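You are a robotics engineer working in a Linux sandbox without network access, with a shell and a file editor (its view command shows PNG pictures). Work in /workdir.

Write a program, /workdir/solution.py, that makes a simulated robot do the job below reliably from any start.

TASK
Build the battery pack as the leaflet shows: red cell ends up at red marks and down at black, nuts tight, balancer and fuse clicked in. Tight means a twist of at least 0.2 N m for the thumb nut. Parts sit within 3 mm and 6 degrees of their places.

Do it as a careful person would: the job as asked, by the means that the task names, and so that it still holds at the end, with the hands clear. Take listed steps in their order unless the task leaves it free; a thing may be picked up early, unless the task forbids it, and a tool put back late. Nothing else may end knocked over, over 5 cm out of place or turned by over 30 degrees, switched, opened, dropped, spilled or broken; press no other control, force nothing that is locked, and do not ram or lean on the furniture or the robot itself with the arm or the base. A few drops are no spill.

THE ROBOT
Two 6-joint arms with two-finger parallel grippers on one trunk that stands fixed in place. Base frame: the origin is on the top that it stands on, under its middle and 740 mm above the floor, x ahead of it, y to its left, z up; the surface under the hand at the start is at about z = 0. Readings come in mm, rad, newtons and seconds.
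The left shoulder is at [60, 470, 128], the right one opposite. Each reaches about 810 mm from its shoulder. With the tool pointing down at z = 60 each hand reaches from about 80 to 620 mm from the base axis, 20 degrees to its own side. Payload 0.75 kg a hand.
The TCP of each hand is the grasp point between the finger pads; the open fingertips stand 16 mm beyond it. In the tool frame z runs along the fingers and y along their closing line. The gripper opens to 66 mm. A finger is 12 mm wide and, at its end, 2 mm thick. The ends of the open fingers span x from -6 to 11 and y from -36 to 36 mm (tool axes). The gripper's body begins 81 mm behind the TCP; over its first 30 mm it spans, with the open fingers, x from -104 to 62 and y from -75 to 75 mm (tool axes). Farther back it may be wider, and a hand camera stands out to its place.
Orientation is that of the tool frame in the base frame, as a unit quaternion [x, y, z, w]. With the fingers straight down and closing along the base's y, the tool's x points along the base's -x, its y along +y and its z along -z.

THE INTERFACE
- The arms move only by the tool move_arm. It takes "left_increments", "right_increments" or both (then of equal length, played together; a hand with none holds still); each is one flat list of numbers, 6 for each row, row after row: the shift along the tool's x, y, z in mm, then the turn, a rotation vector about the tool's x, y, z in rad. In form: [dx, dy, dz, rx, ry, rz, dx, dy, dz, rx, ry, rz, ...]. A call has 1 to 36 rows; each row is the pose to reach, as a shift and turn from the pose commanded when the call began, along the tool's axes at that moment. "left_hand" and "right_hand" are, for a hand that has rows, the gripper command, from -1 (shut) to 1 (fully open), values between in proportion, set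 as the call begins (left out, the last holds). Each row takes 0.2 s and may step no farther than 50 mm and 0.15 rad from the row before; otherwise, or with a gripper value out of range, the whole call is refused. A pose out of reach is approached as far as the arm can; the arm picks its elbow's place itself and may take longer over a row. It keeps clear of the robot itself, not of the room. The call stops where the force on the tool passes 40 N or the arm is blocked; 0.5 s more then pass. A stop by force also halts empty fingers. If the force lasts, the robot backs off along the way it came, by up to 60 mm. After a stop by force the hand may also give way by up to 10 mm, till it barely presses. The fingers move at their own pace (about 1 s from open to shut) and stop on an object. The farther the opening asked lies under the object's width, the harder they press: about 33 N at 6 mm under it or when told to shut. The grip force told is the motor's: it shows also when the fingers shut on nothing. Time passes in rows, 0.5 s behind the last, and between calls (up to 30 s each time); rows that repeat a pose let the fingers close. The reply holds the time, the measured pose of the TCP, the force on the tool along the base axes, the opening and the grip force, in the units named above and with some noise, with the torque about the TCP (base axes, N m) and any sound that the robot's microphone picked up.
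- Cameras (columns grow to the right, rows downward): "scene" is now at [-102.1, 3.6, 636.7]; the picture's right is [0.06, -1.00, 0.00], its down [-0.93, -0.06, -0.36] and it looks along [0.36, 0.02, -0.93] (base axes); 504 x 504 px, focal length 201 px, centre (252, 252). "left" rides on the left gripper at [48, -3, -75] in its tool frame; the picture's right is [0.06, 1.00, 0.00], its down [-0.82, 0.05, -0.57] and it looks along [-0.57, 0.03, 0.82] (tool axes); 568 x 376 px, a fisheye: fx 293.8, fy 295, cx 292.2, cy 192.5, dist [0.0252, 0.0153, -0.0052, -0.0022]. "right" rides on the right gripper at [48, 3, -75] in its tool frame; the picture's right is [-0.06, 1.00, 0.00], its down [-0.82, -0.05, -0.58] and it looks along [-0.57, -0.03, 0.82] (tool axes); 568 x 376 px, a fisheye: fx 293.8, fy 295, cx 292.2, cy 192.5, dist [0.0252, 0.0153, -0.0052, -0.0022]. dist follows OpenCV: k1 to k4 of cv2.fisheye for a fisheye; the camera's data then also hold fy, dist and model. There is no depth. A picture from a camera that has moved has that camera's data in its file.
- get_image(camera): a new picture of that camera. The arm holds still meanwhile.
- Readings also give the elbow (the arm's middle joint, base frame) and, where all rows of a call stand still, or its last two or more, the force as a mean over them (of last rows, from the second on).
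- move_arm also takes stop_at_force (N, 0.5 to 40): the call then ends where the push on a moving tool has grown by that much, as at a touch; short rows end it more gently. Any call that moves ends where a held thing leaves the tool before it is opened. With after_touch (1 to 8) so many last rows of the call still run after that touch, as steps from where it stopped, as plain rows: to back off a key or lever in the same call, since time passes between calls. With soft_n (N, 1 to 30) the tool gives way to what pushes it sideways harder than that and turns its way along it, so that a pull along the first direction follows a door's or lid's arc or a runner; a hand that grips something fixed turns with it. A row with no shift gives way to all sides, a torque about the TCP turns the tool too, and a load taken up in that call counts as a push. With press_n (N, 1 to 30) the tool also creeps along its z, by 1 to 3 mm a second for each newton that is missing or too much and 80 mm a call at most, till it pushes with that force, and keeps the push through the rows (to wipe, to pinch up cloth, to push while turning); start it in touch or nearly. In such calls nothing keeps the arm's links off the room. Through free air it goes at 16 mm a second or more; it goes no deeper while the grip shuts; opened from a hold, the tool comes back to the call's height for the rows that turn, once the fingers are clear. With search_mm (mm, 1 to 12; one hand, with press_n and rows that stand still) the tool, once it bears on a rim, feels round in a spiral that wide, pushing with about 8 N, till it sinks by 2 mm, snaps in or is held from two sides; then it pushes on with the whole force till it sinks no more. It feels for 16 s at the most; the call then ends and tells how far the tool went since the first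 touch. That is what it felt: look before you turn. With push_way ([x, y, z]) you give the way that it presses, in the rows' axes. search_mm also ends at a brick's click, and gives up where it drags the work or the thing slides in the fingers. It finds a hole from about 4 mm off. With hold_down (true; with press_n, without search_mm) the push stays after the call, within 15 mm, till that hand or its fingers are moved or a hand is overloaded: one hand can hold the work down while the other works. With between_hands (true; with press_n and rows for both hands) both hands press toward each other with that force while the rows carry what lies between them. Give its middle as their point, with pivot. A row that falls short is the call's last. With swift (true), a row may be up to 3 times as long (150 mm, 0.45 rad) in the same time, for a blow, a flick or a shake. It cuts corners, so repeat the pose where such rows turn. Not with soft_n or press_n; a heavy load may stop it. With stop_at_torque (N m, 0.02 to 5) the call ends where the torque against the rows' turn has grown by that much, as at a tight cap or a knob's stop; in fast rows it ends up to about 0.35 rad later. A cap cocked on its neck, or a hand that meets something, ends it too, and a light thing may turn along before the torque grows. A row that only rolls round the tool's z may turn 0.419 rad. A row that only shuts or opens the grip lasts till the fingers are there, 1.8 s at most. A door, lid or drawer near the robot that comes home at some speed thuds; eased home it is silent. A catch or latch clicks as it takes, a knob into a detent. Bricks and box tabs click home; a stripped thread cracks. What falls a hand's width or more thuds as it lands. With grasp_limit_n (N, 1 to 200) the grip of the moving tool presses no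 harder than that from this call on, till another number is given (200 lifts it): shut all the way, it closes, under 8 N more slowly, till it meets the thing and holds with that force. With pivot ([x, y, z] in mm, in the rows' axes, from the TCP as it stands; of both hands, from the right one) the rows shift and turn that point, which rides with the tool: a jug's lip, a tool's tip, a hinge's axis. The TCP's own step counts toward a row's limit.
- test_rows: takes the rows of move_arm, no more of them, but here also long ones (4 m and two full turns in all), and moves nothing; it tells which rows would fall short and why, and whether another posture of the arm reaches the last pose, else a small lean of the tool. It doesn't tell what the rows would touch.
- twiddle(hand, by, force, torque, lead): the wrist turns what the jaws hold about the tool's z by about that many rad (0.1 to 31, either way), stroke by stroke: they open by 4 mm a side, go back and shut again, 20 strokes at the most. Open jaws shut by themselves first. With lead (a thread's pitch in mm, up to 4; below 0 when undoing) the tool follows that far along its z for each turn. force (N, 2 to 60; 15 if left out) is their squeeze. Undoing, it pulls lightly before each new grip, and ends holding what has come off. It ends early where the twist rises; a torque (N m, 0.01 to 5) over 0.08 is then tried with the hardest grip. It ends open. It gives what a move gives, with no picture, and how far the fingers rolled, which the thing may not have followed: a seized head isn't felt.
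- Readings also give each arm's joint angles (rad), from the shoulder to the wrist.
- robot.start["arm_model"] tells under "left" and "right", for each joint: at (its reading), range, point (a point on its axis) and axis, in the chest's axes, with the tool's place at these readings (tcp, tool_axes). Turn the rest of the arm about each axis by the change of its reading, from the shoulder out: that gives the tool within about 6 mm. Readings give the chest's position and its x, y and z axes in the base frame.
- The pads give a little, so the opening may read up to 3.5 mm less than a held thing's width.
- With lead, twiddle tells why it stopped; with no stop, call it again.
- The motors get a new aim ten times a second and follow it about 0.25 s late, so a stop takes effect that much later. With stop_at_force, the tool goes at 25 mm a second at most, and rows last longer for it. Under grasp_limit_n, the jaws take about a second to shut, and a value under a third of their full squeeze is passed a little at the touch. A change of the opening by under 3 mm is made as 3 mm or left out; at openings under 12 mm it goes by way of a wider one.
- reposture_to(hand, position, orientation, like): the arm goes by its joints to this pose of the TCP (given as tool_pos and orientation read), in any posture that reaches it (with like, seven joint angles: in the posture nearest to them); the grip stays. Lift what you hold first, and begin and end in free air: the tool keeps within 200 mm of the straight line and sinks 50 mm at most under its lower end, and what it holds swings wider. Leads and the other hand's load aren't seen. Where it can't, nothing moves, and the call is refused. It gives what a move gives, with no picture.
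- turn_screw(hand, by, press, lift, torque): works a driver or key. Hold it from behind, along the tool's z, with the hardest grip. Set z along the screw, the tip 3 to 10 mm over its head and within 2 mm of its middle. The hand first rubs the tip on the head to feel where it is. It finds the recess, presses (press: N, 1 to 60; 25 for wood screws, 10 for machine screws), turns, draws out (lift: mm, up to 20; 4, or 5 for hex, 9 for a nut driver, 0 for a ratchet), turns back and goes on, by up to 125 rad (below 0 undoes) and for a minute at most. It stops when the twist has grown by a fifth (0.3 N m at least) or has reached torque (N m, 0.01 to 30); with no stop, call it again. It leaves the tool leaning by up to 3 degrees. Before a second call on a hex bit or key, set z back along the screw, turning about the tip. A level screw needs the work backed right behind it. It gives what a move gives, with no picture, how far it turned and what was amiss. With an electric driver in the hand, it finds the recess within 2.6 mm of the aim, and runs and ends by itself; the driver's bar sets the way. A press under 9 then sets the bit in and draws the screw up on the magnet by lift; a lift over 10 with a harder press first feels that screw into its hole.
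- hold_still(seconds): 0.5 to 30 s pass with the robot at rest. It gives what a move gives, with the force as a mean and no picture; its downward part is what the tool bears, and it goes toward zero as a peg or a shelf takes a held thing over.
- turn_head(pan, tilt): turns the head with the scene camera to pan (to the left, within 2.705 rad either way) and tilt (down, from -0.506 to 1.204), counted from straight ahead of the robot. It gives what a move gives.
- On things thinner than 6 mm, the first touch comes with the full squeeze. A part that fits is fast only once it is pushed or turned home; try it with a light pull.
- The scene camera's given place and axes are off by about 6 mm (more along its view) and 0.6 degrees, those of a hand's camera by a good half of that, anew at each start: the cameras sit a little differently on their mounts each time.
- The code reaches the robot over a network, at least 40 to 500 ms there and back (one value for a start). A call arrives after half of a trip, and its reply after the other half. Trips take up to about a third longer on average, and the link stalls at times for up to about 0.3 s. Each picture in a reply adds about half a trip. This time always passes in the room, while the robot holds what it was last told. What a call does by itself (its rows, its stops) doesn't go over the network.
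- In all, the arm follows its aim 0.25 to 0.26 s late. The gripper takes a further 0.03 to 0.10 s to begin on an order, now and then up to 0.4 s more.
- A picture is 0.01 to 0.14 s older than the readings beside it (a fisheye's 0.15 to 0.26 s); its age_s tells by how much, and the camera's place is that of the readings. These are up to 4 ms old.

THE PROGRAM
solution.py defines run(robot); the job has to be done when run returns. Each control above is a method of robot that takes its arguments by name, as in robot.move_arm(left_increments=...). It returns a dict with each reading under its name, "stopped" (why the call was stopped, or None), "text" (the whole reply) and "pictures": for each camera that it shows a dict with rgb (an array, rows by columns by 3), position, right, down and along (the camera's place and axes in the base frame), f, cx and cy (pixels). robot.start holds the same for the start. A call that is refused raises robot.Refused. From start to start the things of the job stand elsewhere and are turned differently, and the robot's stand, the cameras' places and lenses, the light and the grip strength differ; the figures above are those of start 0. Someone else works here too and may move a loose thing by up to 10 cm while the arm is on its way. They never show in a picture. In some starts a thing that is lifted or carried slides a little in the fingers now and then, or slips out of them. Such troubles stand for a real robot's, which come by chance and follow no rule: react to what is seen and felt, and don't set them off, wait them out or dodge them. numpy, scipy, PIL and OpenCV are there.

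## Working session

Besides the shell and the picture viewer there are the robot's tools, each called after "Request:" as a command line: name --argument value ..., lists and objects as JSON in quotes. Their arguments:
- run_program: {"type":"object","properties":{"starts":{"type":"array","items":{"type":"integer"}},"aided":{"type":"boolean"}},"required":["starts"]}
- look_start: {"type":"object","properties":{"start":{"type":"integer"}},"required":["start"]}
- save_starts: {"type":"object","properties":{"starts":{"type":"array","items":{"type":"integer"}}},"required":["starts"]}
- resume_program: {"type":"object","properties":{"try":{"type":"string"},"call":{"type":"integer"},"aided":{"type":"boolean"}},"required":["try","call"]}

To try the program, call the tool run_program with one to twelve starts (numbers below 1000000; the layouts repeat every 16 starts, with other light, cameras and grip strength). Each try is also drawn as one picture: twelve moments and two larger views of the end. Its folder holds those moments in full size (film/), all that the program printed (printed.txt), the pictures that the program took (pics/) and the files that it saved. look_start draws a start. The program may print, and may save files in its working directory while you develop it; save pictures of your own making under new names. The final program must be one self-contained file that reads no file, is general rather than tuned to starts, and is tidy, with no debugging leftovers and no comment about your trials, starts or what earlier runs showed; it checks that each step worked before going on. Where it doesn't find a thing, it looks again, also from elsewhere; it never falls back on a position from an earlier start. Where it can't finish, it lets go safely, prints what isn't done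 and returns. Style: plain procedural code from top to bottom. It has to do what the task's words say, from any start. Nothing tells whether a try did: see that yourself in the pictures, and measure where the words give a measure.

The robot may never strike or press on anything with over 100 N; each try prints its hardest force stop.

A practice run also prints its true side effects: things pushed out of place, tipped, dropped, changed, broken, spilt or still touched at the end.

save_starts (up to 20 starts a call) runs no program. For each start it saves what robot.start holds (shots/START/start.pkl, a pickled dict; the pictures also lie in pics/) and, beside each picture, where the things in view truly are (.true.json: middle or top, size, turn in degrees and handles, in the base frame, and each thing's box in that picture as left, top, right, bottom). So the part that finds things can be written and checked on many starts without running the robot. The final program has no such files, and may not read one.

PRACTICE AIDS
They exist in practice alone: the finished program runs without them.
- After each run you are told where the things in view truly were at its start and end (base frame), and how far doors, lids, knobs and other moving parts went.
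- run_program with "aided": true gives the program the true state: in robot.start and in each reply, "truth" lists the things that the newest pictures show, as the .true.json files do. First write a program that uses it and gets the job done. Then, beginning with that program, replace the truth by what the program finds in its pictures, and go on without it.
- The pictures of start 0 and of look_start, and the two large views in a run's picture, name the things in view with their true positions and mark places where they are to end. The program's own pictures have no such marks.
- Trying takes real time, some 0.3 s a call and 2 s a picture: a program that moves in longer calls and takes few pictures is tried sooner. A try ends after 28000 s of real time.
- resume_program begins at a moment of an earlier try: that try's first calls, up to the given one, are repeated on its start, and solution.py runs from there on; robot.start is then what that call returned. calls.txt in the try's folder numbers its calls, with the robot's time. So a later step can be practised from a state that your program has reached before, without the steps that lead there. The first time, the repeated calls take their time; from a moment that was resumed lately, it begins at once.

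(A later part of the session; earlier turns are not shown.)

View /workdir/v/a.png

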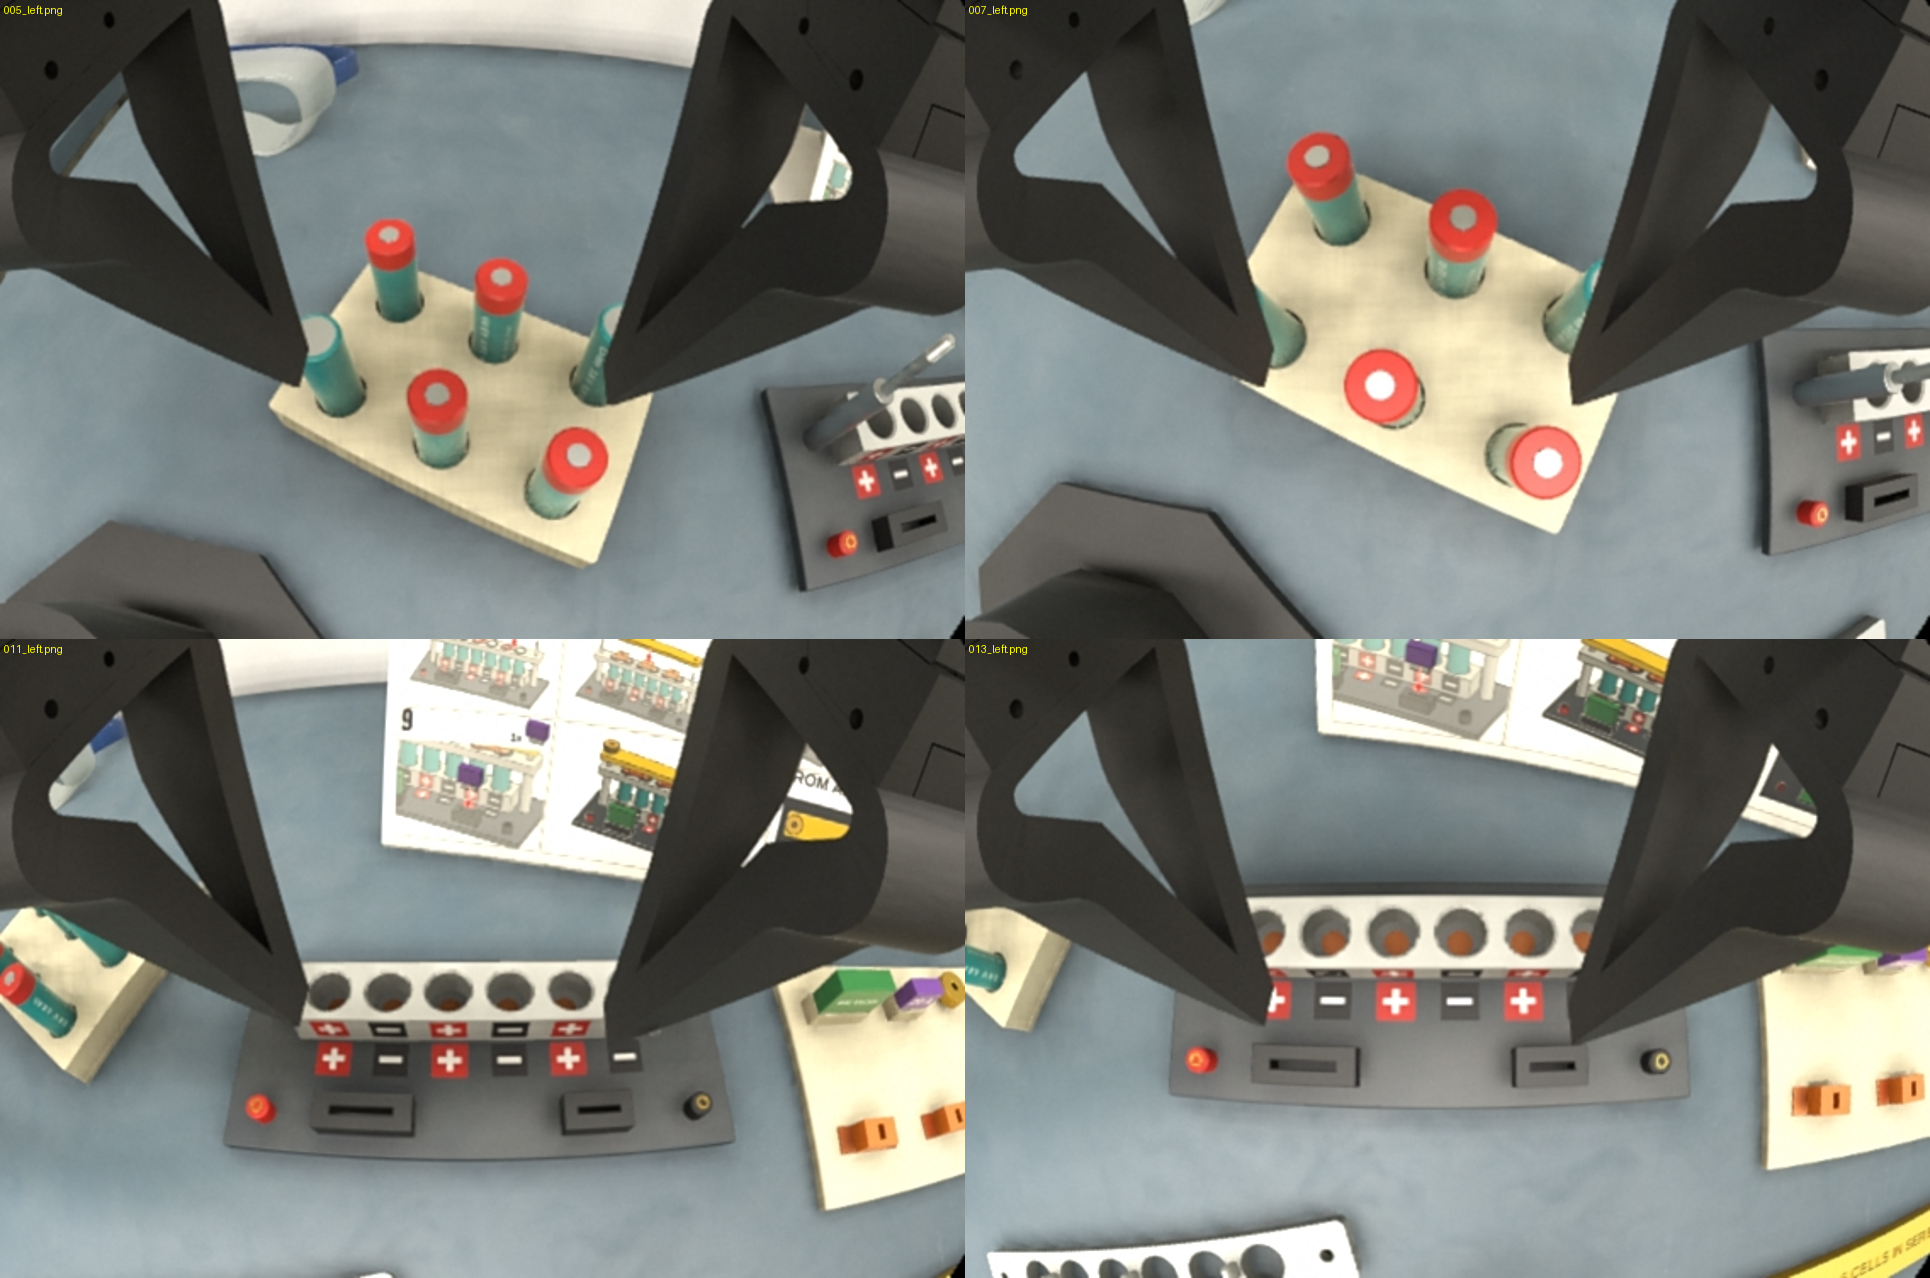

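View /workdir/v/b.png

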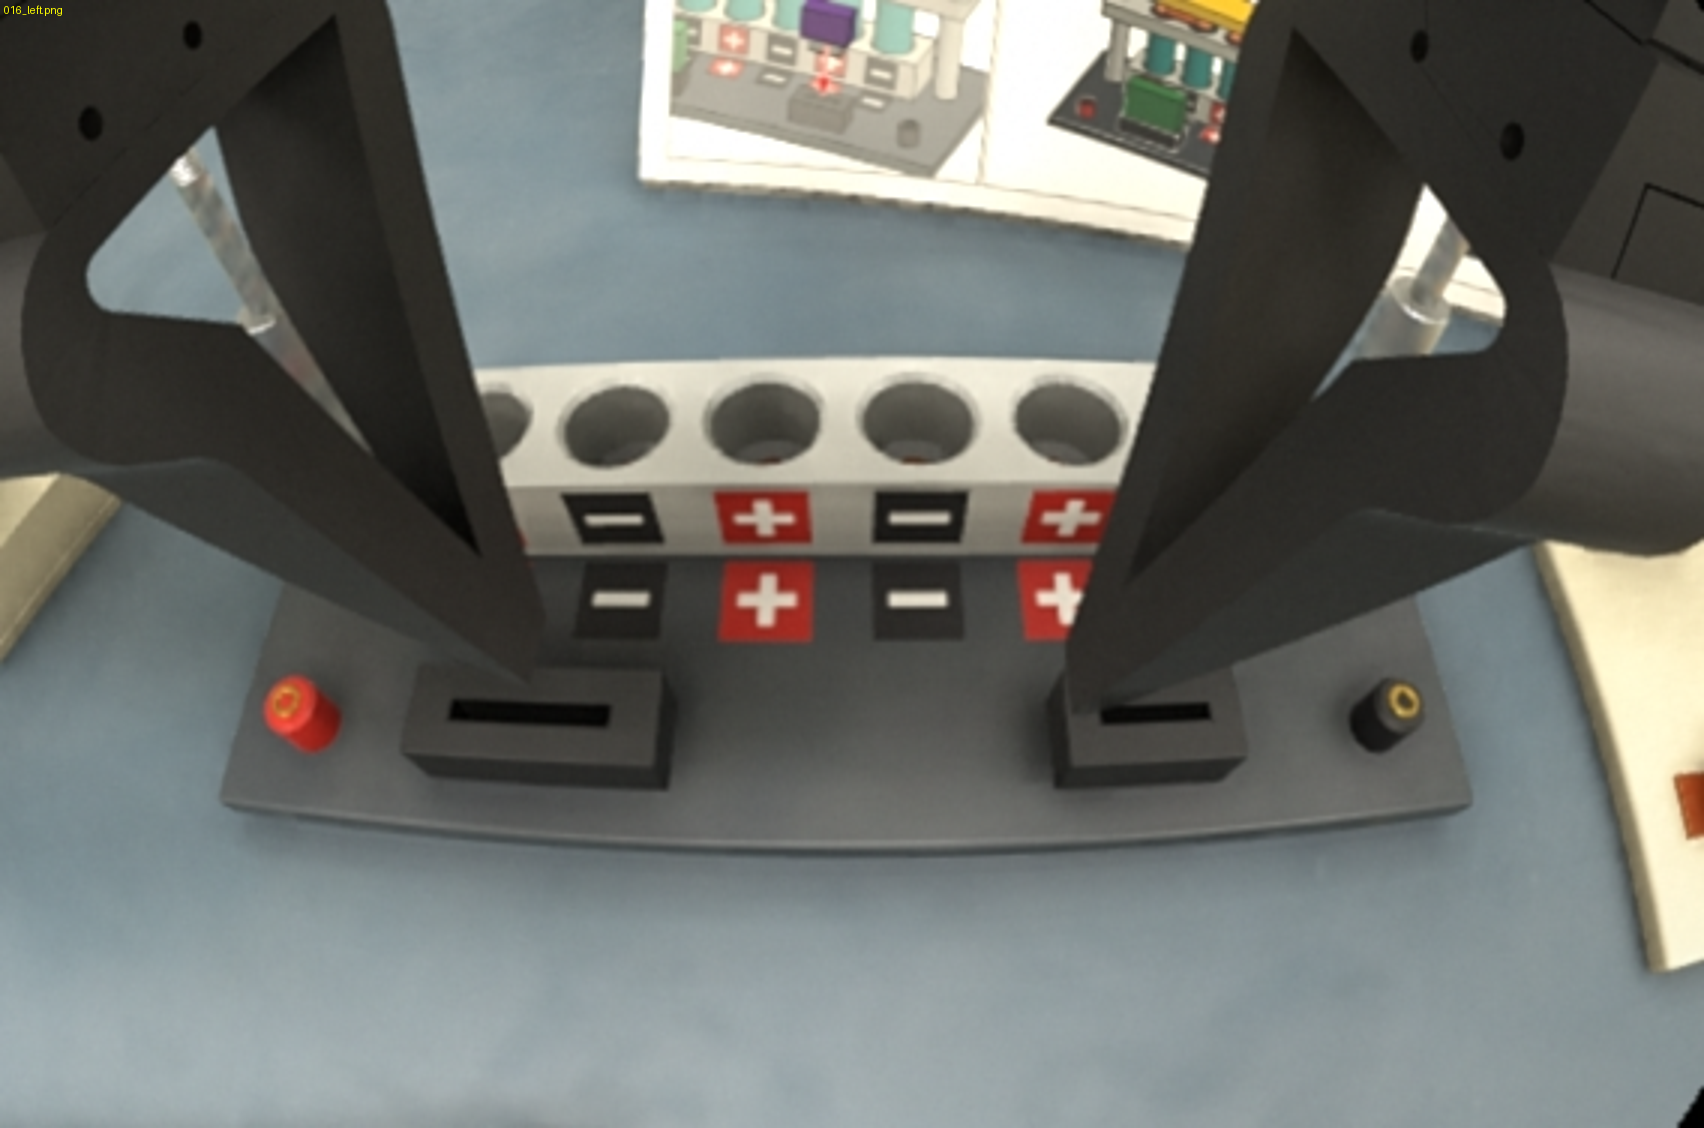

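View /workdir/v/c.png

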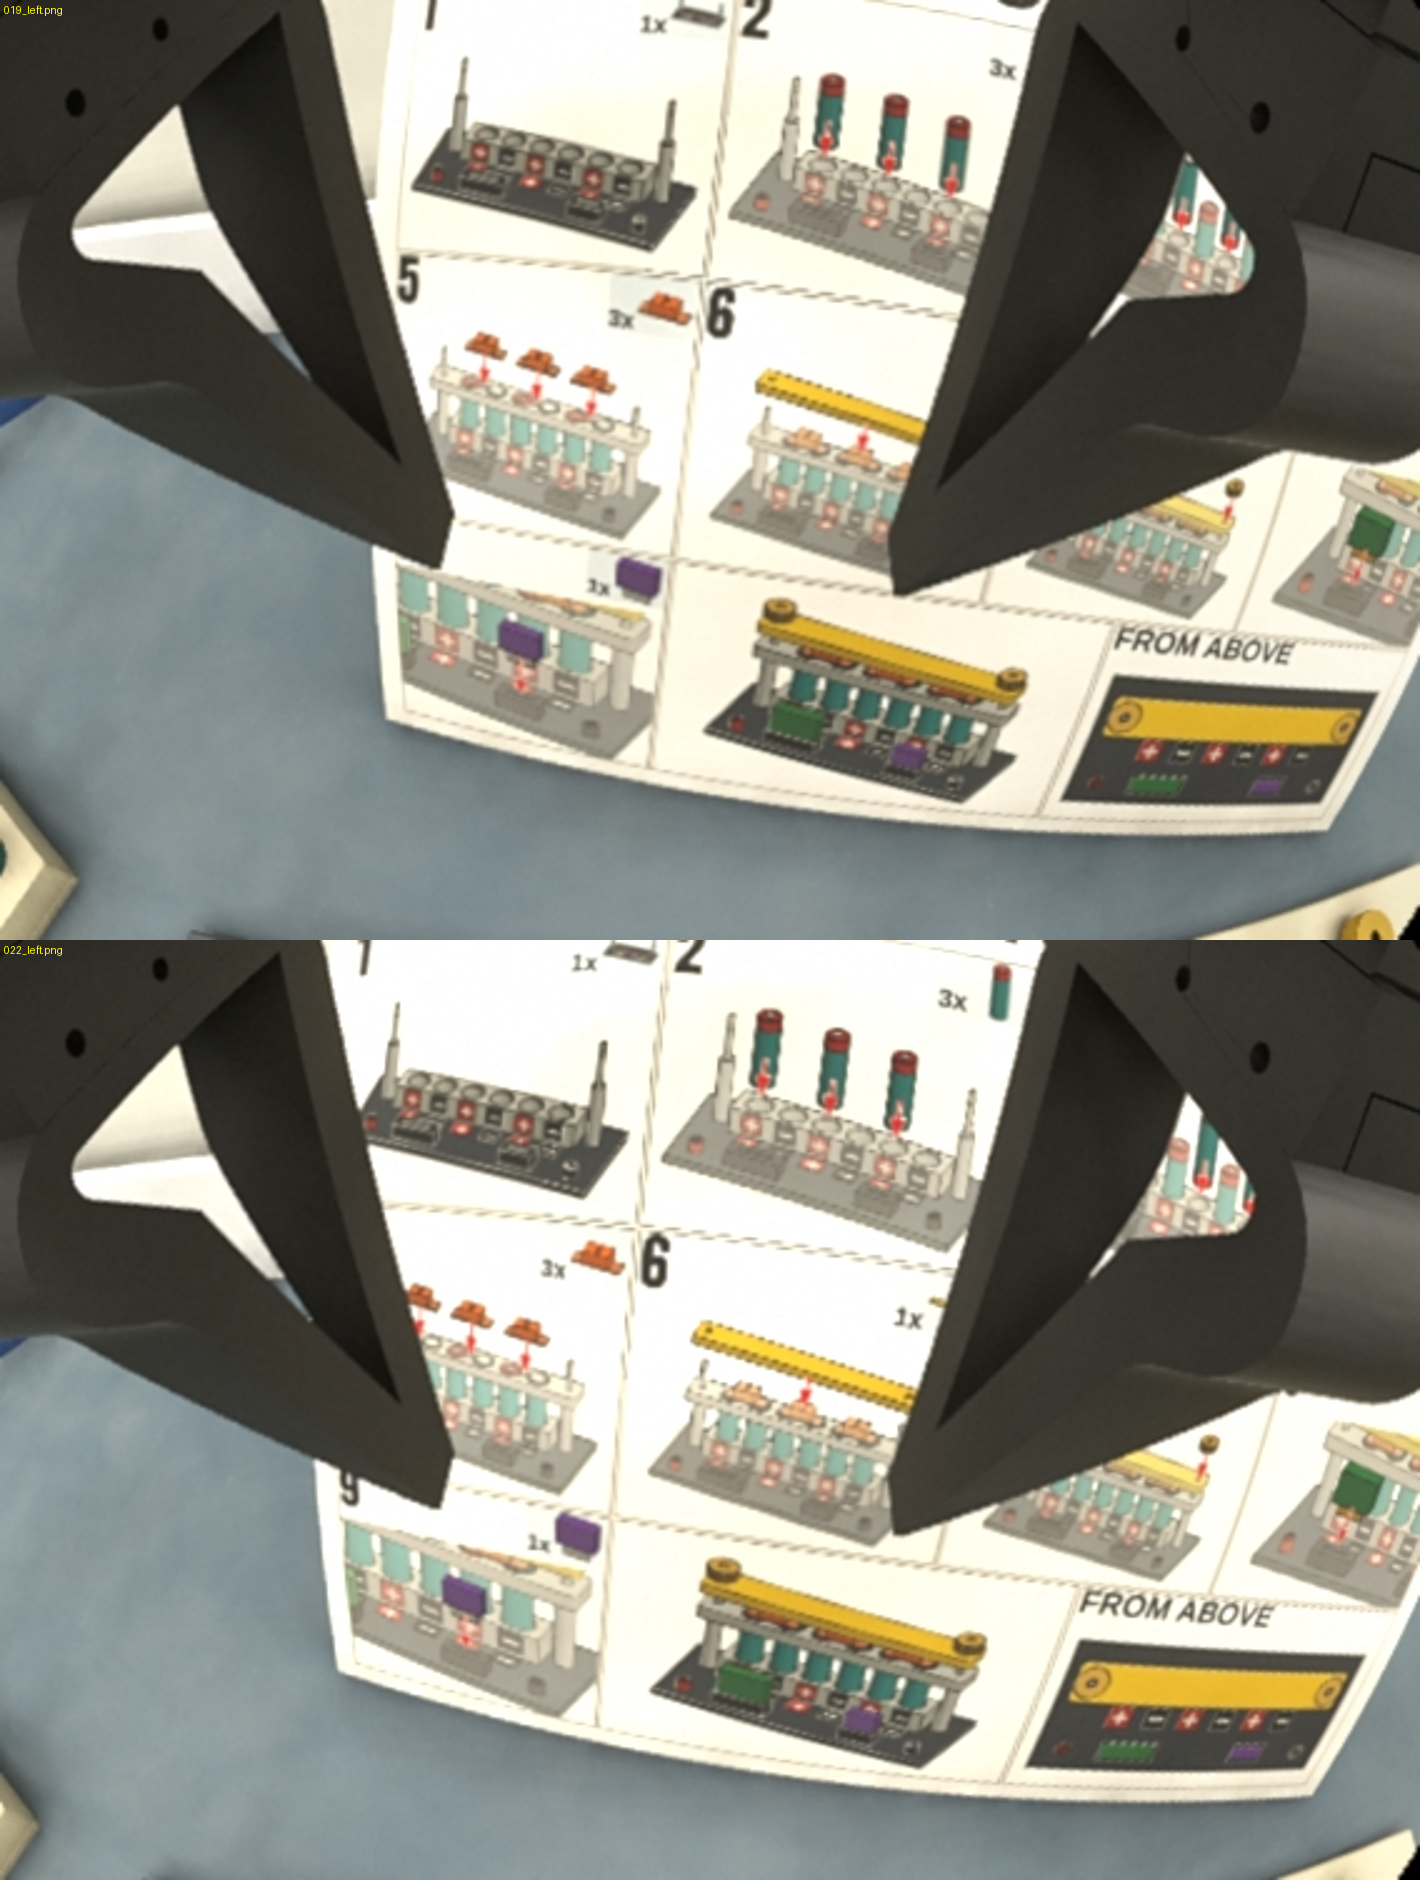

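View /workdir/v/d.png

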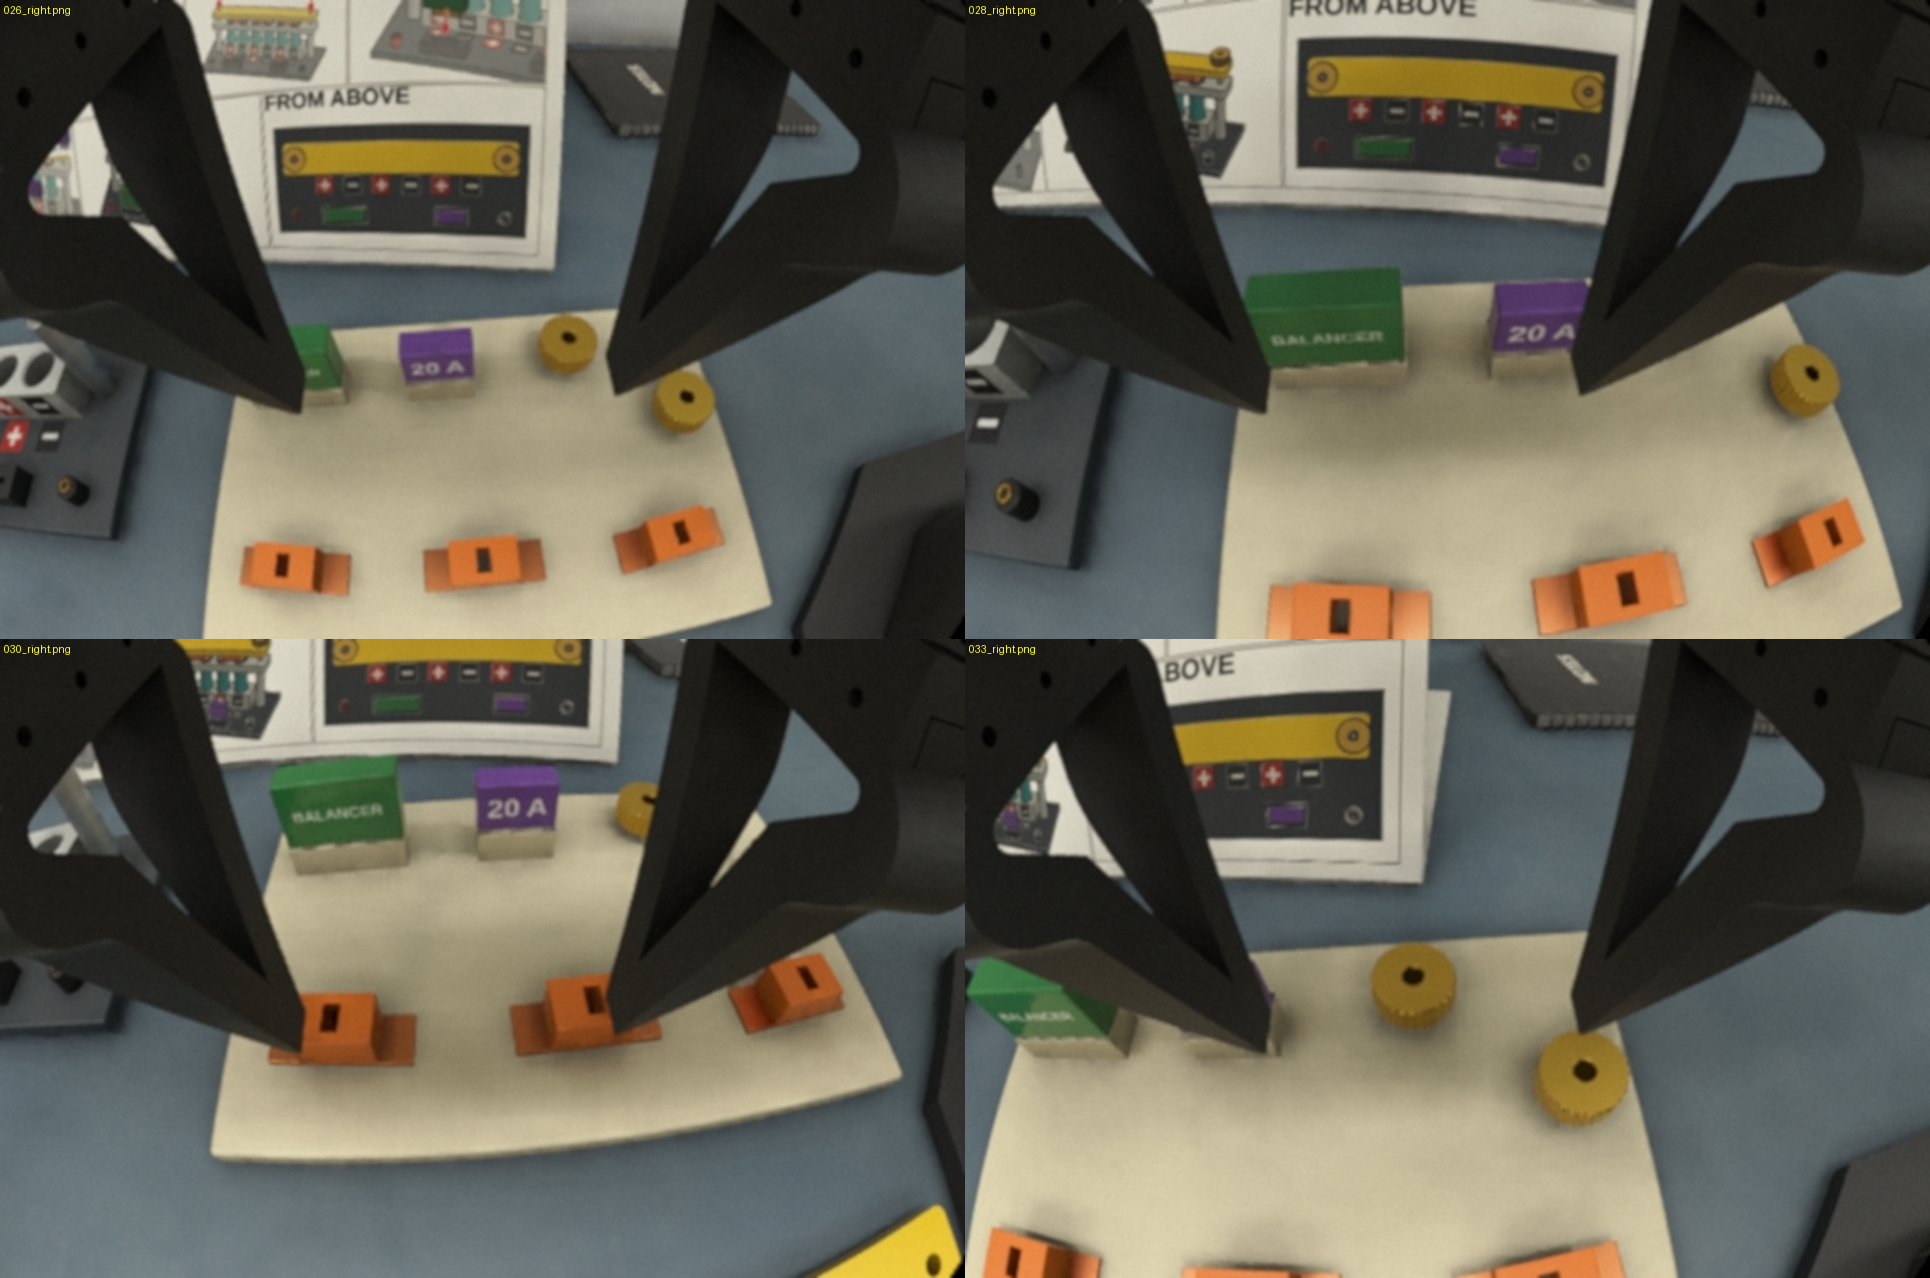

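```bash
cd /workdir; cat > kin.py <<'EOF'
import numpy as np
from scipy.spatial.transform import Rotation as Rot
J6=[0,1,3,4,5,6]
def rv(w): return Rot.from_rotvec(w).as_matrix()
def lg(R): return Rot.from_matrix(R).as_rotvec()
class Arm:
    def __init__(s,start,h):
        m=start['arm_model'][h]; s.h=h
        s.at=np.array(m['at'])[J6]; s.rng=np.array(m['range'])[J6]
        s.pt=np.array(m['point'])[J6]+[0,0,128]; s.ax=np.array(m['axis'])[J6]; s.ax/=np.linalg.norm(s.ax,axis=1)[:,None]
        s.p=np.array(m['tcp'])+[0,0,128]; s.R=Rot.from_matrix(np.array(m['tool_axes']).T).as_matrix()
    def fk(s,q,jac=False):
        R=np.eye(3);t=np.zeros(3);A=[];P=[]
        for a,c,d in zip(s.ax,s.pt,q-s.at):
            A.append(R@a);P.append(R@c+t)
            r=rv(a*d); t=t+R@(c-r@c); R=R@r
        p=R@s.p+t;R=R@s.R
        if not jac: return p,R
        A=np.array(A);P=np.array(P)
        return p,R,np.vstack([np.cross(A,p-P).T,A.T]),P
    def ik(s,p,R,q):
        q=np.array(q,float)
        for i in range(60):
            p0,R0,J,_=s.fk(q,True)
            e=np.r_[p-p0,200*lg(R@R0.T)]; J[3:]*=200
            if np.abs(e).max()<1e-3: break
            d=np.linalg.solve(J.T@J+4*np.eye(6),J.T@e); d*=min(1,0.3/np.abs(d).max())
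            q=np.clip(q+d,s.rng[:,0],s.rng[:,1])
        return q,np.abs(e).max()
def down(yaw=0, pitch=0, roll=0):
    return (Rot.from_euler('z', yaw, degrees=True)*Rot.from_euler('y', pitch, degrees=True)*Rot.from_euler('x', roll, degrees=True)*Rot.from_quat([0,1,0,0])).as_matrix()
EOF
python3 -c "
import pickle,numpy as np
from kin import *
np.set_printoptions(precision=3,suppress=True,linewidth=160)
st=pickle.load(open('shots/0/start.pkl','rb'))
log=pickle.load(open('runs/003_start0/log.pkl','rb'))
for n,pr,r in log:
    c=list(pr['pictures'])[0]
    if c=='scene': continue
    A=Arm(st,c); q=np.array(r[c+'_joint angles'])[J6]; p,R=A.fk(q)
    Rr=Rot.from_quat(r[c+'_orientation']).as_matrix()
    pi=pr['pictures'][c]; Rc=np.array([pi['right'],pi['down'],pi['along']]).T
    print(n,q,p-r[c+'_tool_pos'],lg(R@Rr.T),Rr.T@(pi['position']-r[c+'_tool_pos']),(Rr.T@Rc).T.ravel())
A=Arm(st,'left'); print(A.fk(np.zeros(6),True))
A=Arm(st,'right'); print(A.fk(np.zeros(6),True))
"
```

```text
cells [ 0.731 -0.545  2.332  0.002  1.349  0.73 ] [-0.113 -0.088  0.   ] [-0.001  0.     0.   ] [ 47.     -3.4   -75.076] [ 0.059  0.998  0.001 -0.817  0.049 -0.574 -0.573  0.033  0.819]
cells2 [ 0.503 -0.204  2.208  0.168  1.454  0.454] [-0.266 -0.025  0.083] [-0.001  0.     0.   ] [ 46.966  -3.301 -75.187] [ 0.059  0.998 -0.    -0.818  0.048 -0.573 -0.572  0.034  0.82 ]
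base1 [ 1.339  0.272  1.407 -0.003  1.47   1.335] [ 0.097  0.185 -0.371] [-0.  0.  0.] [ 47.336  -3.189 -75.122] [ 0.06   0.998  0.001 -0.817  0.05  -0.574 -0.573  0.033  0.819]
base2 [1.141 0.401 1.314 0.311 1.569 1.119] [0.09  0.306 0.373] [0.002 0.001 0.001] [ 47.512  -3.194 -75.362] [ 0.059  0.998 -0.001 -0.818  0.048 -0.573 -0.572  0.035  0.819]
base3 [1.332 0.356 1.569 0.005 1.236 1.33 ] [-0.099  0.28   0.062] [-0.  0.  0.] [ 47.402  -3.046 -75.09 ] [ 0.06   0.998  0.002 -0.817  0.05  -0.574 -0.573  0.033  0.819]
leaf1 [ 1.131  0.634  0.689 -0.152  1.724  1.1  ] [0.322 0.098 0.066] [ 0.001 -0.002  0.   ] [ 47.033  -3.41  -74.834] [ 0.059  0.998  0.001 -0.817  0.049 -0.575 -0.574  0.034  0.818]
leaf2 [ 1.131  0.838  0.321 -0.157  1.888  1.08 ] [-0.093 -0.166 -0.606] [-0.001  0.    -0.   ] [ 47.097  -3.354 -75.15 ] [ 0.06   0.998  0.002 -0.817  0.051 -0.575 -0.574  0.033  0.818]
tray1 [ 1.105 -0.316  2.253 -0.003  1.189  1.105] [-0.286 -0.037  0.196] [ 0.001 -0.     0.   ] [ 48.167   2.28  -73.563] [-0.06   0.998  0.004 -0.818 -0.047 -0.573 -0.572 -0.038  0.82 ]
tray2 [ 1.103 -0.045  2.161 -0.002  1.047  1.1  ] [-0.142  0.043 -0.414] [ 0.     0.001 -0.001] [ 47.833   2.505 -74.177] [-0.061  0.998 -0.    -0.818 -0.05  -0.573 -0.572 -0.035  0.819]
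tray3 [ 1.281 -0.141  2.325  0.     0.953  1.279] [-0.05  -0.407 -0.409] [-0.002  0.002 -0.001] [ 48.3     2.24  -73.982] [-0.06   0.998  0.001 -0.818 -0.049 -0.573 -0.572 -0.035  0.819]
tray4 [ 0.855 -0.283  2.429  0.01   0.993  0.852] [0.064 0.079 0.043] [-0.001 -0.002  0.001] [ 47.954   2.601 -73.894] [-0.06   0.998  0.001 -0.816 -0.048 -0.576 -0.574 -0.035  0.818]
(array([119.526, 470.003, 927.823]), array([[ 1.   ,  0.001, -0.001],
       [-0.001,  1.   , -0.   ],
       [ 0.001,  0.   ,  1.   ]]), array([[  0.003, 799.823, 499.783,   0.048, 199.748,   0.061],
       [-59.526,   0.001,   0.   ,   0.062,  -0.02 ,   0.115],
       [  0.   , -59.526,   0.029,   0.   ,   0.067,  -0.   ],
       [  0.   ,  -0.   ,  -0.   ,  -0.   ,   0.   ,  -0.   ],
       [  0.   ,   1.   ,   1.   ,   0.   ,   1.   ,   0.   ],
       [ -1.   ,   0.   ,  -0.   ,  -1.   ,   0.   ,  -1.   ]]), array([[ 60.   , 470.   ,  80.   ],
       [ 60.   , 470.   , 128.   ],
       [119.555, 469.955, 428.04 ],
       [119.58 , 469.972, 628.041],
       [119.593, 469.943, 728.075],
       [119.633, 469.944, 832.801]]))
(array([ 119.507, -469.913,  927.834]), array([[ 1.   , -0.001, -0.001],
       [ 0.001,  1.   ,  0.   ],
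       [ 0.001, -0.   ,  1.   ]]), array([[ -0.087, 799.834, 499.744,  -0.013, 199.758,  -0.065],
       [ 59.507,  -0.02 ,  -0.012,  -0.086,  -0.016,  -0.1  ],
       [  0.   , -59.507,   0.052,   0.   ,   0.047,   0.   ],
       [  0.   ,   0.   ,   0.   ,  -0.   ,   0.   ,  -0.   ],
       [  0.   ,   1.   ,   1.   ,   0.   ,   1.   ,   0.   ],
       [  1.   ,   0.   ,   0.   ,   1.   ,  -0.   ,   1.   ]]), array([[  60.   , -470.   ,   80.   ],
       [  60.   , -470.   ,  128.   ],
       [ 119.559, -470.006,  428.09 ],
       [ 119.618, -469.945,  628.034],
       [ 119.554, -469.995,  728.076],
       [ 119.613, -469.983,  832.909]]))
```

```bash
cd /workdir; cat > dev.py <<'EOF'
import numpy as np, time, pickle
from kin import *
np.set_printoptions(precision=3,suppress=True,linewidth=170)
class D:
    def __init__(s,robot):
        s.robot=robot; s.r=robot.start; s.log=[]; s.arm={h:Arm(robot.start,h) for h in('left','right')}
        s.cmd={h:s.pose(h) for h in s.arm}; s.truth=robot.start.get('truth')
    def pose(s,h): return np.array(s.r[h+'_tool_pos']), Rot.from_quat(s.r[h+'_orientation']).as_matrix()
    def q(s,h): return np.array(s.r[h+'_joint angles'])[J6]
    def rows(s,h,poses,tag='',**kw):
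        p0,R0=s.cmd[h]
        rows=[np.r_[R0.T@(p-p0),lg(R0.T@R)] for p,R in poses]
        r=s.robot.move_arm(**{h+'_increments':[float(x) for x in np.concatenate(rows)]},**kw)
        s.r=r; s.cmd[h]=poses[-1]
        s.log.append(dict(kind='move',h=h,tag=tag,cmd=poses[-1],r=r,kw=kw))
        return r
    def go(s,h,p,R,tag='',rest=1,**kw):
        p=np.array(p,float);p0,R0=s.cmd[h]; w=lg(R0.T@R)
        n=int(max(1,np.ceil(np.linalg.norm(p-p0)/40),np.ceil(np.linalg.norm(w)/0.13)))
        poses=[(p0+(p-p0)*(i+1)/n,R0@rv(w*(i+1)/n)) for i in range(n)]
        r=s.rows(h,poses+[poses[-1]]*rest,tag,**kw)
        pm,Rm=s.pose(h)
        print('go',tag,h,p,'err',pm-p,np.degrees(lg(Rm@R.T)),r['stopped'],r[h+'_contact_force'],s.q(h))
        return r
    def pic(s,c,tag=''):
        r=s.robot.get_image(camera=c)
        s.log.append(dict(kind='pic',h=c,tag=tag,pic=r['pictures'][c],r=s.r,truth=r.get('truth')))
        return r['pictures'][c]
    def thing(s,name,k=0): return [t for t in s.truth if t['name']==name][k]
    def viewpose(s,target,dist,yaw,pitch=0,off=15):
        R=down(yaw,pitch); d=R@np.array([-np.sin(np.radians(off)),0,np.cos(np.radians(off))])
        return np.array(target)-dist*d-R@np.array([48,0,-75.]),R
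    def save(s): pickle.dump(dict(start=s.robot.start,log=s.log),open('log.pkl','wb'))
EOF
cat > solution.py <<'EOF'
import sys; sys.path.insert(0,'/workdir')
from dev import *
def run(robot):
    d=D(robot); t0=time.time()
    try:
        b=d.thing('pack base'); by=b['yaw']+90; B=Rot.from_euler('z',by,degrees=True).as_matrix(); c=np.array(b['centre'][:2]+[0.])
        d.go('right',[230,-400,220],down())
        d.go('left',[200,200,220],down())
        h='left'
        def view(t,dist,yaw,pitch,tag,off=15,h='left',**kw):
            p,R=d.viewpose(t,dist,yaw,pitch,off)
            d.go(h,p,R,tag,**kw); d.pic(h,tag)
        view(c+B@[5,0,20],260,by,0,'base')
        view(c+B@[5,0,20],190,by,0,'base')
        # joint steps
        A=d.arm[h]; q0,_=A.ik(*d.cmd[h],d.q(h)); off=0
        for k,st in enumerate([1]*7+[-1]*11+[1]*8):
            off+=st*0.004
            d.rows(h,[A.fk(q0+off*np.array([1,1,-1,1,1,1]))]*2,'step')
            print(off,d.q(h)-q0,d.r[h+'_contact_force'],d.r[h+'_wrist_torque'])
            if k%2==0: d.pic(h,'step')
        view(c+B@[5,0,20],260,by,0,'base')
        view(c+B@[0,0,40],260,by,20,'base')
        view(c+B@[20,0,50],280,by,-20,'base',off=20)
        view(c+B@[0,60,40],230,by-45,0,'base')
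        view(c+B@[0,60,40],230,by-90,0,'base')
        view(c+B@[0,-40,40],230,by-90,0,'base')
        view(c+B@[0,0,40],250,by-90,-25,'base')
        view(c+B@[0,30,40],240,by,0,'base')
        view(c+B@[0,60,40],230,by+60,0,'base')
        view(c+B@[0,60,40],230,by+90,0,'base')
        view(c+B@[0,30,40],240,by,0,'base')
        f=d.thing('cell frame'); fy=f['yaw']+90; F=Rot.from_euler('z',fy,degrees=True).as_matrix(); fc=np.array(f['centre'][:2]+[10.])
        view(fc,230,fy-45,10,'frame')
        view(fc,180,fy-90,0,'frame',off=25)
        view(fc+F@[0,-40,0],140,fy-90,0,'frame',off=25)
        view(fc+F@[0,20,0],140,fy-45,0,'frame',off=25)
        view(fc,180,fy,10,'frame')
        view(fc,140,fy,10,'frame',off=20)
        d.go('left',[230,330,220],down())
        for g in (0.5,0,-0.5,-1,1):
            d.go('left',[230,330,220],down(),rest=5,left_hand=g); d.pic('left','gap')
        f=d.thing('clamp bar'); fy=f['yaw']+90; F=Rot.from_euler('z',fy,degrees=True).as_matrix(); fc=np.array(f['centre'][:2]+[10.])
        view(fc,230,fy+45,10,'bar',h='right')
        view(fc,160,fy+90,0,'bar',off=25,h='right')
        view(fc,170,fy,10,'bar',h='right')
        d.go('right',[200,-200,220],down())
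        view(c+B@[0,-40,30],240,by,0,'base',h='right')
        view(c+B@[0,-40,30],240,by+90,0,'base',h='right')
        d.go('right',[250,-100,220],down(0,-15)); d.pic('right','leaf')
        d.go('right',[230,-400,220],down())
        d.pic('scene')
    finally:
        d.save(); print('real',time.time()-t0, t0)
EOF
```

```text
(no output)
```

Request:
run_program --starts '[0,5]' --aided true

```text
start 0: the program ran to its end; ended at 120 s after 105 calls; force stops 0; side effects: none; picture: runs/004_start0/film.png
truly, at the start (base frame, mm): pack base middle [205.0, 45.0, 58.0], turned -88.0 degrees; round cell middle [270.0, 328.0, 40.0], turned -113.0 degrees; round cell middle [238.0, 397.0, 40.0], turned -63.0 degrees; round cell middle [198.0, 301.0, 40.0], turned -13.0 degrees; round cell middle [250.0, 280.0, 40.0], turned 37.0 degrees; round cell middle [218.0, 349.0, 40.0], turned 87.0 degrees; round cell middle [290.0, 376.0, 40.0], turned 137.0 degrees; cell frame middle [45.0, 190.0, 12.0], turned -73.0 degrees; clamp bar middle [41.0, -235.0, 5.0], turned -83.0 degrees; cell link middle [148.0, -177.0, 15.0], turned -93.0 degrees; cell link middle [149.0, -249.0, 15.0], turned -89.0 degrees; cell link middle [149.0, -321.0, 15.0], turned -85.0 degrees; thumb nut middle [239.0, -293.0, 15.0], turned -90.0 degrees; thumb nut middle [204.0, -338.0, 15.0], turned -90.0 degrees; balancer module middle [228.0, -173.0, 30.0], turned -90.0 degrees; fuse middle [229.0, -236.0, 26.0], turned -90.0 degrees
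truly, at the end (base frame, mm): pack base middle [205.0, 45.0, 58.0], turned -88.0 degrees; round cell middle [270.0, 328.0, 40.0], turned -113.0 degrees; round cell middle [238.0, 397.0, 40.0], turned -63.0 degrees; round cell middle [198.0, 301.0, 40.0], turned -13.0 degrees; round cell middle [250.0, 280.0, 40.0], turned 37.0 degrees; round cell middle [218.0, 349.0, 40.0], turned 87.0 degrees; round cell middle [290.0, 376.0, 40.0], turned 137.0 degrees; cell frame middle [45.0, 190.0, 12.0], turned -73.0 degrees; clamp bar middle [41.0, -235.0, 5.0], turned -83.0 degrees; cell link middle [148.0, -177.0, 15.0], turned -93.0 degrees; cell link middle [149.0, -249.0, 15.0], turned -89.0 degrees; cell link middle [149.0, -321.0, 15.0], turned -85.0 degrees; thumb nut middle [239.0, -293.0, 15.0], turned -90.0 degrees; thumb nut middle [204.0, -338.0, 15.0], turned -90.0 degrees; balancer module middle [228.0, -173.0, 30.0], turned -90.0 degrees; fuse middle [229.0, -236.0, 26.0], turned -90.0 degrees
807 -1.368 -1.683] [ 0.195 -1.111  0.233] None [0.3, -7.0, -0.1] [ 1.681 -0.148  2.337 -0.021  0.958  1.208]
go frame left [ 62.748 195.426 107.119] err [-0.148  3.074 -5.219] [ 0.957 -0.937 -1.138] None [0.2, -1.1, -4.7] [ 1.449 -0.201  2.236  0.173  1.098  1.648]
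go frame left [ 54.502 192.905  65.677] err [ 4.898 -0.905  3.623] [-0.54  -1.266 -0.191] None [2.0, -0.7, 3.2] [ 1.464 -0.136  2.297  0.188  0.946  1.649]
go  left [230. 330. 220.] err [-6.3  0.7 -4.4] [-0.115  0.458  0.344] None [-0.6, -1.6, -4.6] [ 0.698 -0.473  2.066  0.007  1.553  0.703]
go  left [230. 330. 220.] err [-5.4  1.1 -3.5] [-0.115  0.115  0.344] None [0.6, -0.8, -1.2] [ 0.698 -0.476  2.066  0.003  1.552  0.702]
go  left [230. 330. 220.] err [-5.4  1.1 -3.2] [-0.229  0.     0.344] None [-0.6, -1.3, -2.3] [ 0.698 -0.476  2.065  0.003  1.552  0.702]
go  left [230. 330. 220.] err [-4.8  1.6 -2.8] [ 0.115 -0.115  0.344] None [-1.1, 1.7, -3.6] [ 0.698 -0.476  2.065 -0.002  1.553  0.702]
go  left [230. 330. 220.] err [-4.5  1.3 -2.5] [ 0.    -0.229  0.344] None [-0.3, 0.2, -1.9] [ 0.698 -0.476  2.063 -0.002  1.553  0.702]
go  left [230. 330. 220.] err [-4.8  0.8 -2.3] [-0.344 -0.229  0.344] None [1.2, -1.8, 0.5] [ 0.698 -0.476  2.063  0.002  1.552  0.702]
go bar right [  49.743 -223.809  156.929] err [ 1.957 -3.991 -2.029] [-0.044 -0.982 -0.445] None [0.0, -6.8, -2.8] [ 1.534 -0.258  2.105  0.087  1.438  0.616]
go bar right [  43.391 -254.473   80.009] err [ 1.009  2.173 -0.109] [ 0.545 -0.941 -0.514] None [0.4, 6.6, 0.6] [ 1.658 -0.335  2.433 -0.021  1.037 -0.016]
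go bar right [  60.286 -232.632   97.157] err [ 0.014 -2.068 -2.657] [ 0.261 -0.79   0.691] None [-1.5, -5.4, -1.8] [ 1.438 -0.272  2.334  0.173  1.127  1.225]
go  right [ 200. -200.  220.] err [-6.4 -4.8 -1.8] [ 0.344 -0.115  0.115] None [-5.0, -5.2, -4.9] [ 1.103 -0.208  1.833  0.002  1.513  1.1  ]
go base right [192.288   4.532 186.822] err [ 3.012 -3.532 -0.722] [-0.109 -0.346 -0.052] None [-3.0, -13.9, -4.9] [ 1.293  0.478  1.031 -0.005  1.634  1.26 ]
go base right [206.889  -9.084 186.822] err [-0.889  1.384 -7.822] [-0.89  -0.097 -0.055] None [3.1, 13.3, 1.8] [ 1.267  0.464  1.075 -0.007  1.616 -0.339]
go  right [ 250. -100.  220.] err [-2.   1.5 -2.5] [-0.06  -0.061  0.455] None [3.1, 10.4, 3.1] [ 1.22   0.122  1.475 -0.248  1.456  1.229]
go  right [ 230. -400.  220.] err [ 1.5 -0.2  2.3] [ 0.917 -0.344  0.   ] None [3.2, 3.2, 3.8] [ 0.372 -0.588  2.121  0.012  1.597  0.372]
real 198.06153106689453 1798355016.3622909

start 5: the program ran to its end; ended at 118 s after 105 calls; force stops 0; side effects: none; picture: runs/004_start5/film.png
truly, at the start (base frame, mm): pack base middle [202.0, 16.0, 58.0], turned -83.0 degrees; round cell middle [190.0, 283.0, 40.0], turned -98.0 degrees; round cell middle [142.0, 342.0, 40.0], turned -48.0 degrees; round cell middle [127.0, 239.0, 40.0], turned 2.0 degrees; round cell middle [182.0, 231.0, 40.0], turned 52.0 degrees; round cell middle [134.0, 291.0, 40.0], turned 102.0 degrees; round cell middle [197.0, 334.0, 40.0], turned 152.0 degrees; cell frame middle [39.0, 184.0, 12.0], turned -75.0 degrees; clamp bar middle [23.0, -212.0, 5.0], turned -117.0 degrees; cell link middle [214.0, -193.0, 15.0], turned -88.0 degrees; cell link middle [221.0, -264.0, 15.0], turned -84.0 degrees; cell link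 middle [227.0, -336.0, 15.0], turned -80.0 degrees; thumb nut middle [314.0, -301.0, 15.0], turned -85.0 degrees; thumb nut middle [284.0, -349.0, 15.0], turned -85.0 degrees; balancer module middle [293.0, -182.0, 30.0], turned -85.0 degrees; fuse middle [299.0, -245.0, 26.0], turned -85.0 degrees
truly, at the end (base frame, mm): pack base middle [202.0, 16.0, 58.0], turned -83.0 degrees; round cell middle [190.0, 283.0, 40.0], turned -98.0 degrees; round cell middle [142.0, 342.0, 40.0], turned -48.0 degrees; round cell middle [127.0, 239.0, 40.0], turned 2.0 degrees; round cell middle [182.0, 231.0, 40.0], turned 52.0 degrees; round cell middle [134.0, 291.0, 40.0], turned 102.0 degrees; round cell middle [197.0, 334.0, 40.0], turned 152.0 degrees; cell frame middle [39.0, 184.0, 12.0], turned -75.0 degrees; clamp bar middle [23.0, -212.0, 5.0], turned -117.0 degrees; cell link middle [214.0, -193.0, 15.0], turned -88.0 degrees; cell link middle [221.0, -264.0, 15.0], turned -84.0 degrees; cell link middle [227.0, -336.0, 15.0], turned -80.0 degrees; thumb nut middle [314.0, -301.0, 15.0], turned -85.0 degrees; thumb nut middle [284.0, -349.0, 15.0], turned -85.0 degrees; balancer module middle [293.0, -182.0, 30.0], turned -85.0 degrees; fuse middle [299.0, -245.0, 26.0], turned -85.0 degrees
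3.347 -1.202 -0.883] [ 0.043 -0.723 -0.601] None [-0.6, -8.3, -0.9] [ 1.703 -0.131  2.316 -0.016  0.96   1.178]
go frame left [ 56.927 188.803 107.119] err [ 0.473  3.797 -4.619] [ 0.543 -0.911 -0.961] None [0.2, -1.4, -4.2] [ 1.468 -0.183  2.218  0.176  1.096  1.634]
go frame left [ 48.598 186.572  65.677] err [ 2.902 -2.272  3.823] [-1.002 -1.113 -0.369] None [1.8, -2.0, 3.1] [ 1.492 -0.117  2.274  0.192  0.941  1.635]
go  left [230. 330. 220.] err [-6.6  1.2 -0.4] [-0.115  0.458  0.229] None [-1.3, -1.0, -5.0] [ 0.698 -0.476  2.056  0.007  1.567  0.7  ]
go  left [230. 330. 220.] err [-6.2  1.4  0.8] [-0.115  0.458  0.229] None [-1.6, 0.0, -4.8] [ 0.695 -0.476  2.053  0.007  1.571  0.698]
go  left [230. 330. 220.] err [-5.9  1.5  1.2] [-0.229  0.344  0.229] None [-3.4, 0.5, -5.1] [ 0.695 -0.476  2.051  0.007  1.571  0.698]
go  left [230. 330. 220.] err [-5.7  1.4  1.5] [-0.344  0.229 -0.115] None [1.0, -2.2, -1.5] [ 0.695 -0.476  2.049  0.007  1.569  0.691]
go  left [230. 330. 220.] err [-5.5  1.3  1.7] [-0.344  0.229 -0.115] None [0.5, -2.3, -0.9] [ 0.695 -0.478  2.049  0.007  1.569  0.691]
go  left [230. 330. 220.] err [-5.2  1.   2.3] [-0.344  0.115 -0.115] None [0.5, -1.6, -1.8] [ 0.695 -0.478  2.049  0.007  1.567  0.691]
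go bar right [  36.506 -207.612  156.929] err [ 4.494 -4.288 -6.329] [-0.208 -1.325 -0.289] None [1.5, -5.9, -2.3] [ 1.536 -0.255  2.115  0.147  1.347  1.189]
go bar right [  14.093 -229.481   80.009] err [ 4.707  1.581 -0.209] [ 0.441 -0.939 -0.896] None [0.0, 2.4, 2.2] [ 1.752 -0.237  2.347 -0.019  1.028  0.677]
go bar right [  40.313 -220.821   97.157] err [ 1.587  0.421 -2.157] [ 0.009 -1.053  0.753] None [-1.0, 7.1, -0.1] [ 1.531 -0.298  2.354  0.168  1.019  1.904]
go  right [ 200. -200.  220.] err [-2.5 -2.8  0.3] [-0.229 -0.229 -0.229] None [-3.3, -4.3, -4.3] [ 1.098 -0.192  1.81  -0.005  1.525  1.1  ]
go base right [192.863 -25.422 186.822] err [ 1.637 -3.978 -2.822] [-0.187 -0.7   -0.233] None [-2.4, -11.9, -4.0] [ 1.281  0.358  1.229 -0.014  1.557  1.161]
go base right [208.595 -37.713 186.822] err [-1.695  1.913 -6.222] [-1.036 -0.307 -0.191] None [0.4, 4.2, -1.9] [ 1.25   0.361  1.232 -0.012  1.564 -0.44 ]
go  right [ 250. -100.  220.] err [-2.1  3.2 -5.1] [-0.9   -0.061  0.691] None [3.0, 7.9, 0.8] [ 1.223  0.136  1.466 -0.251  1.463  1.227]
go  right [ 230. -400.  220.] err [-1.2 -1.8 -0.2] [ 0.458 -0.573 -0.115] None [3.2, 4.2, 3.3] [ 0.38  -0.6    2.136  0.003  1.593  0.382]
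real 206.10081672668457 1798355016.369509
```

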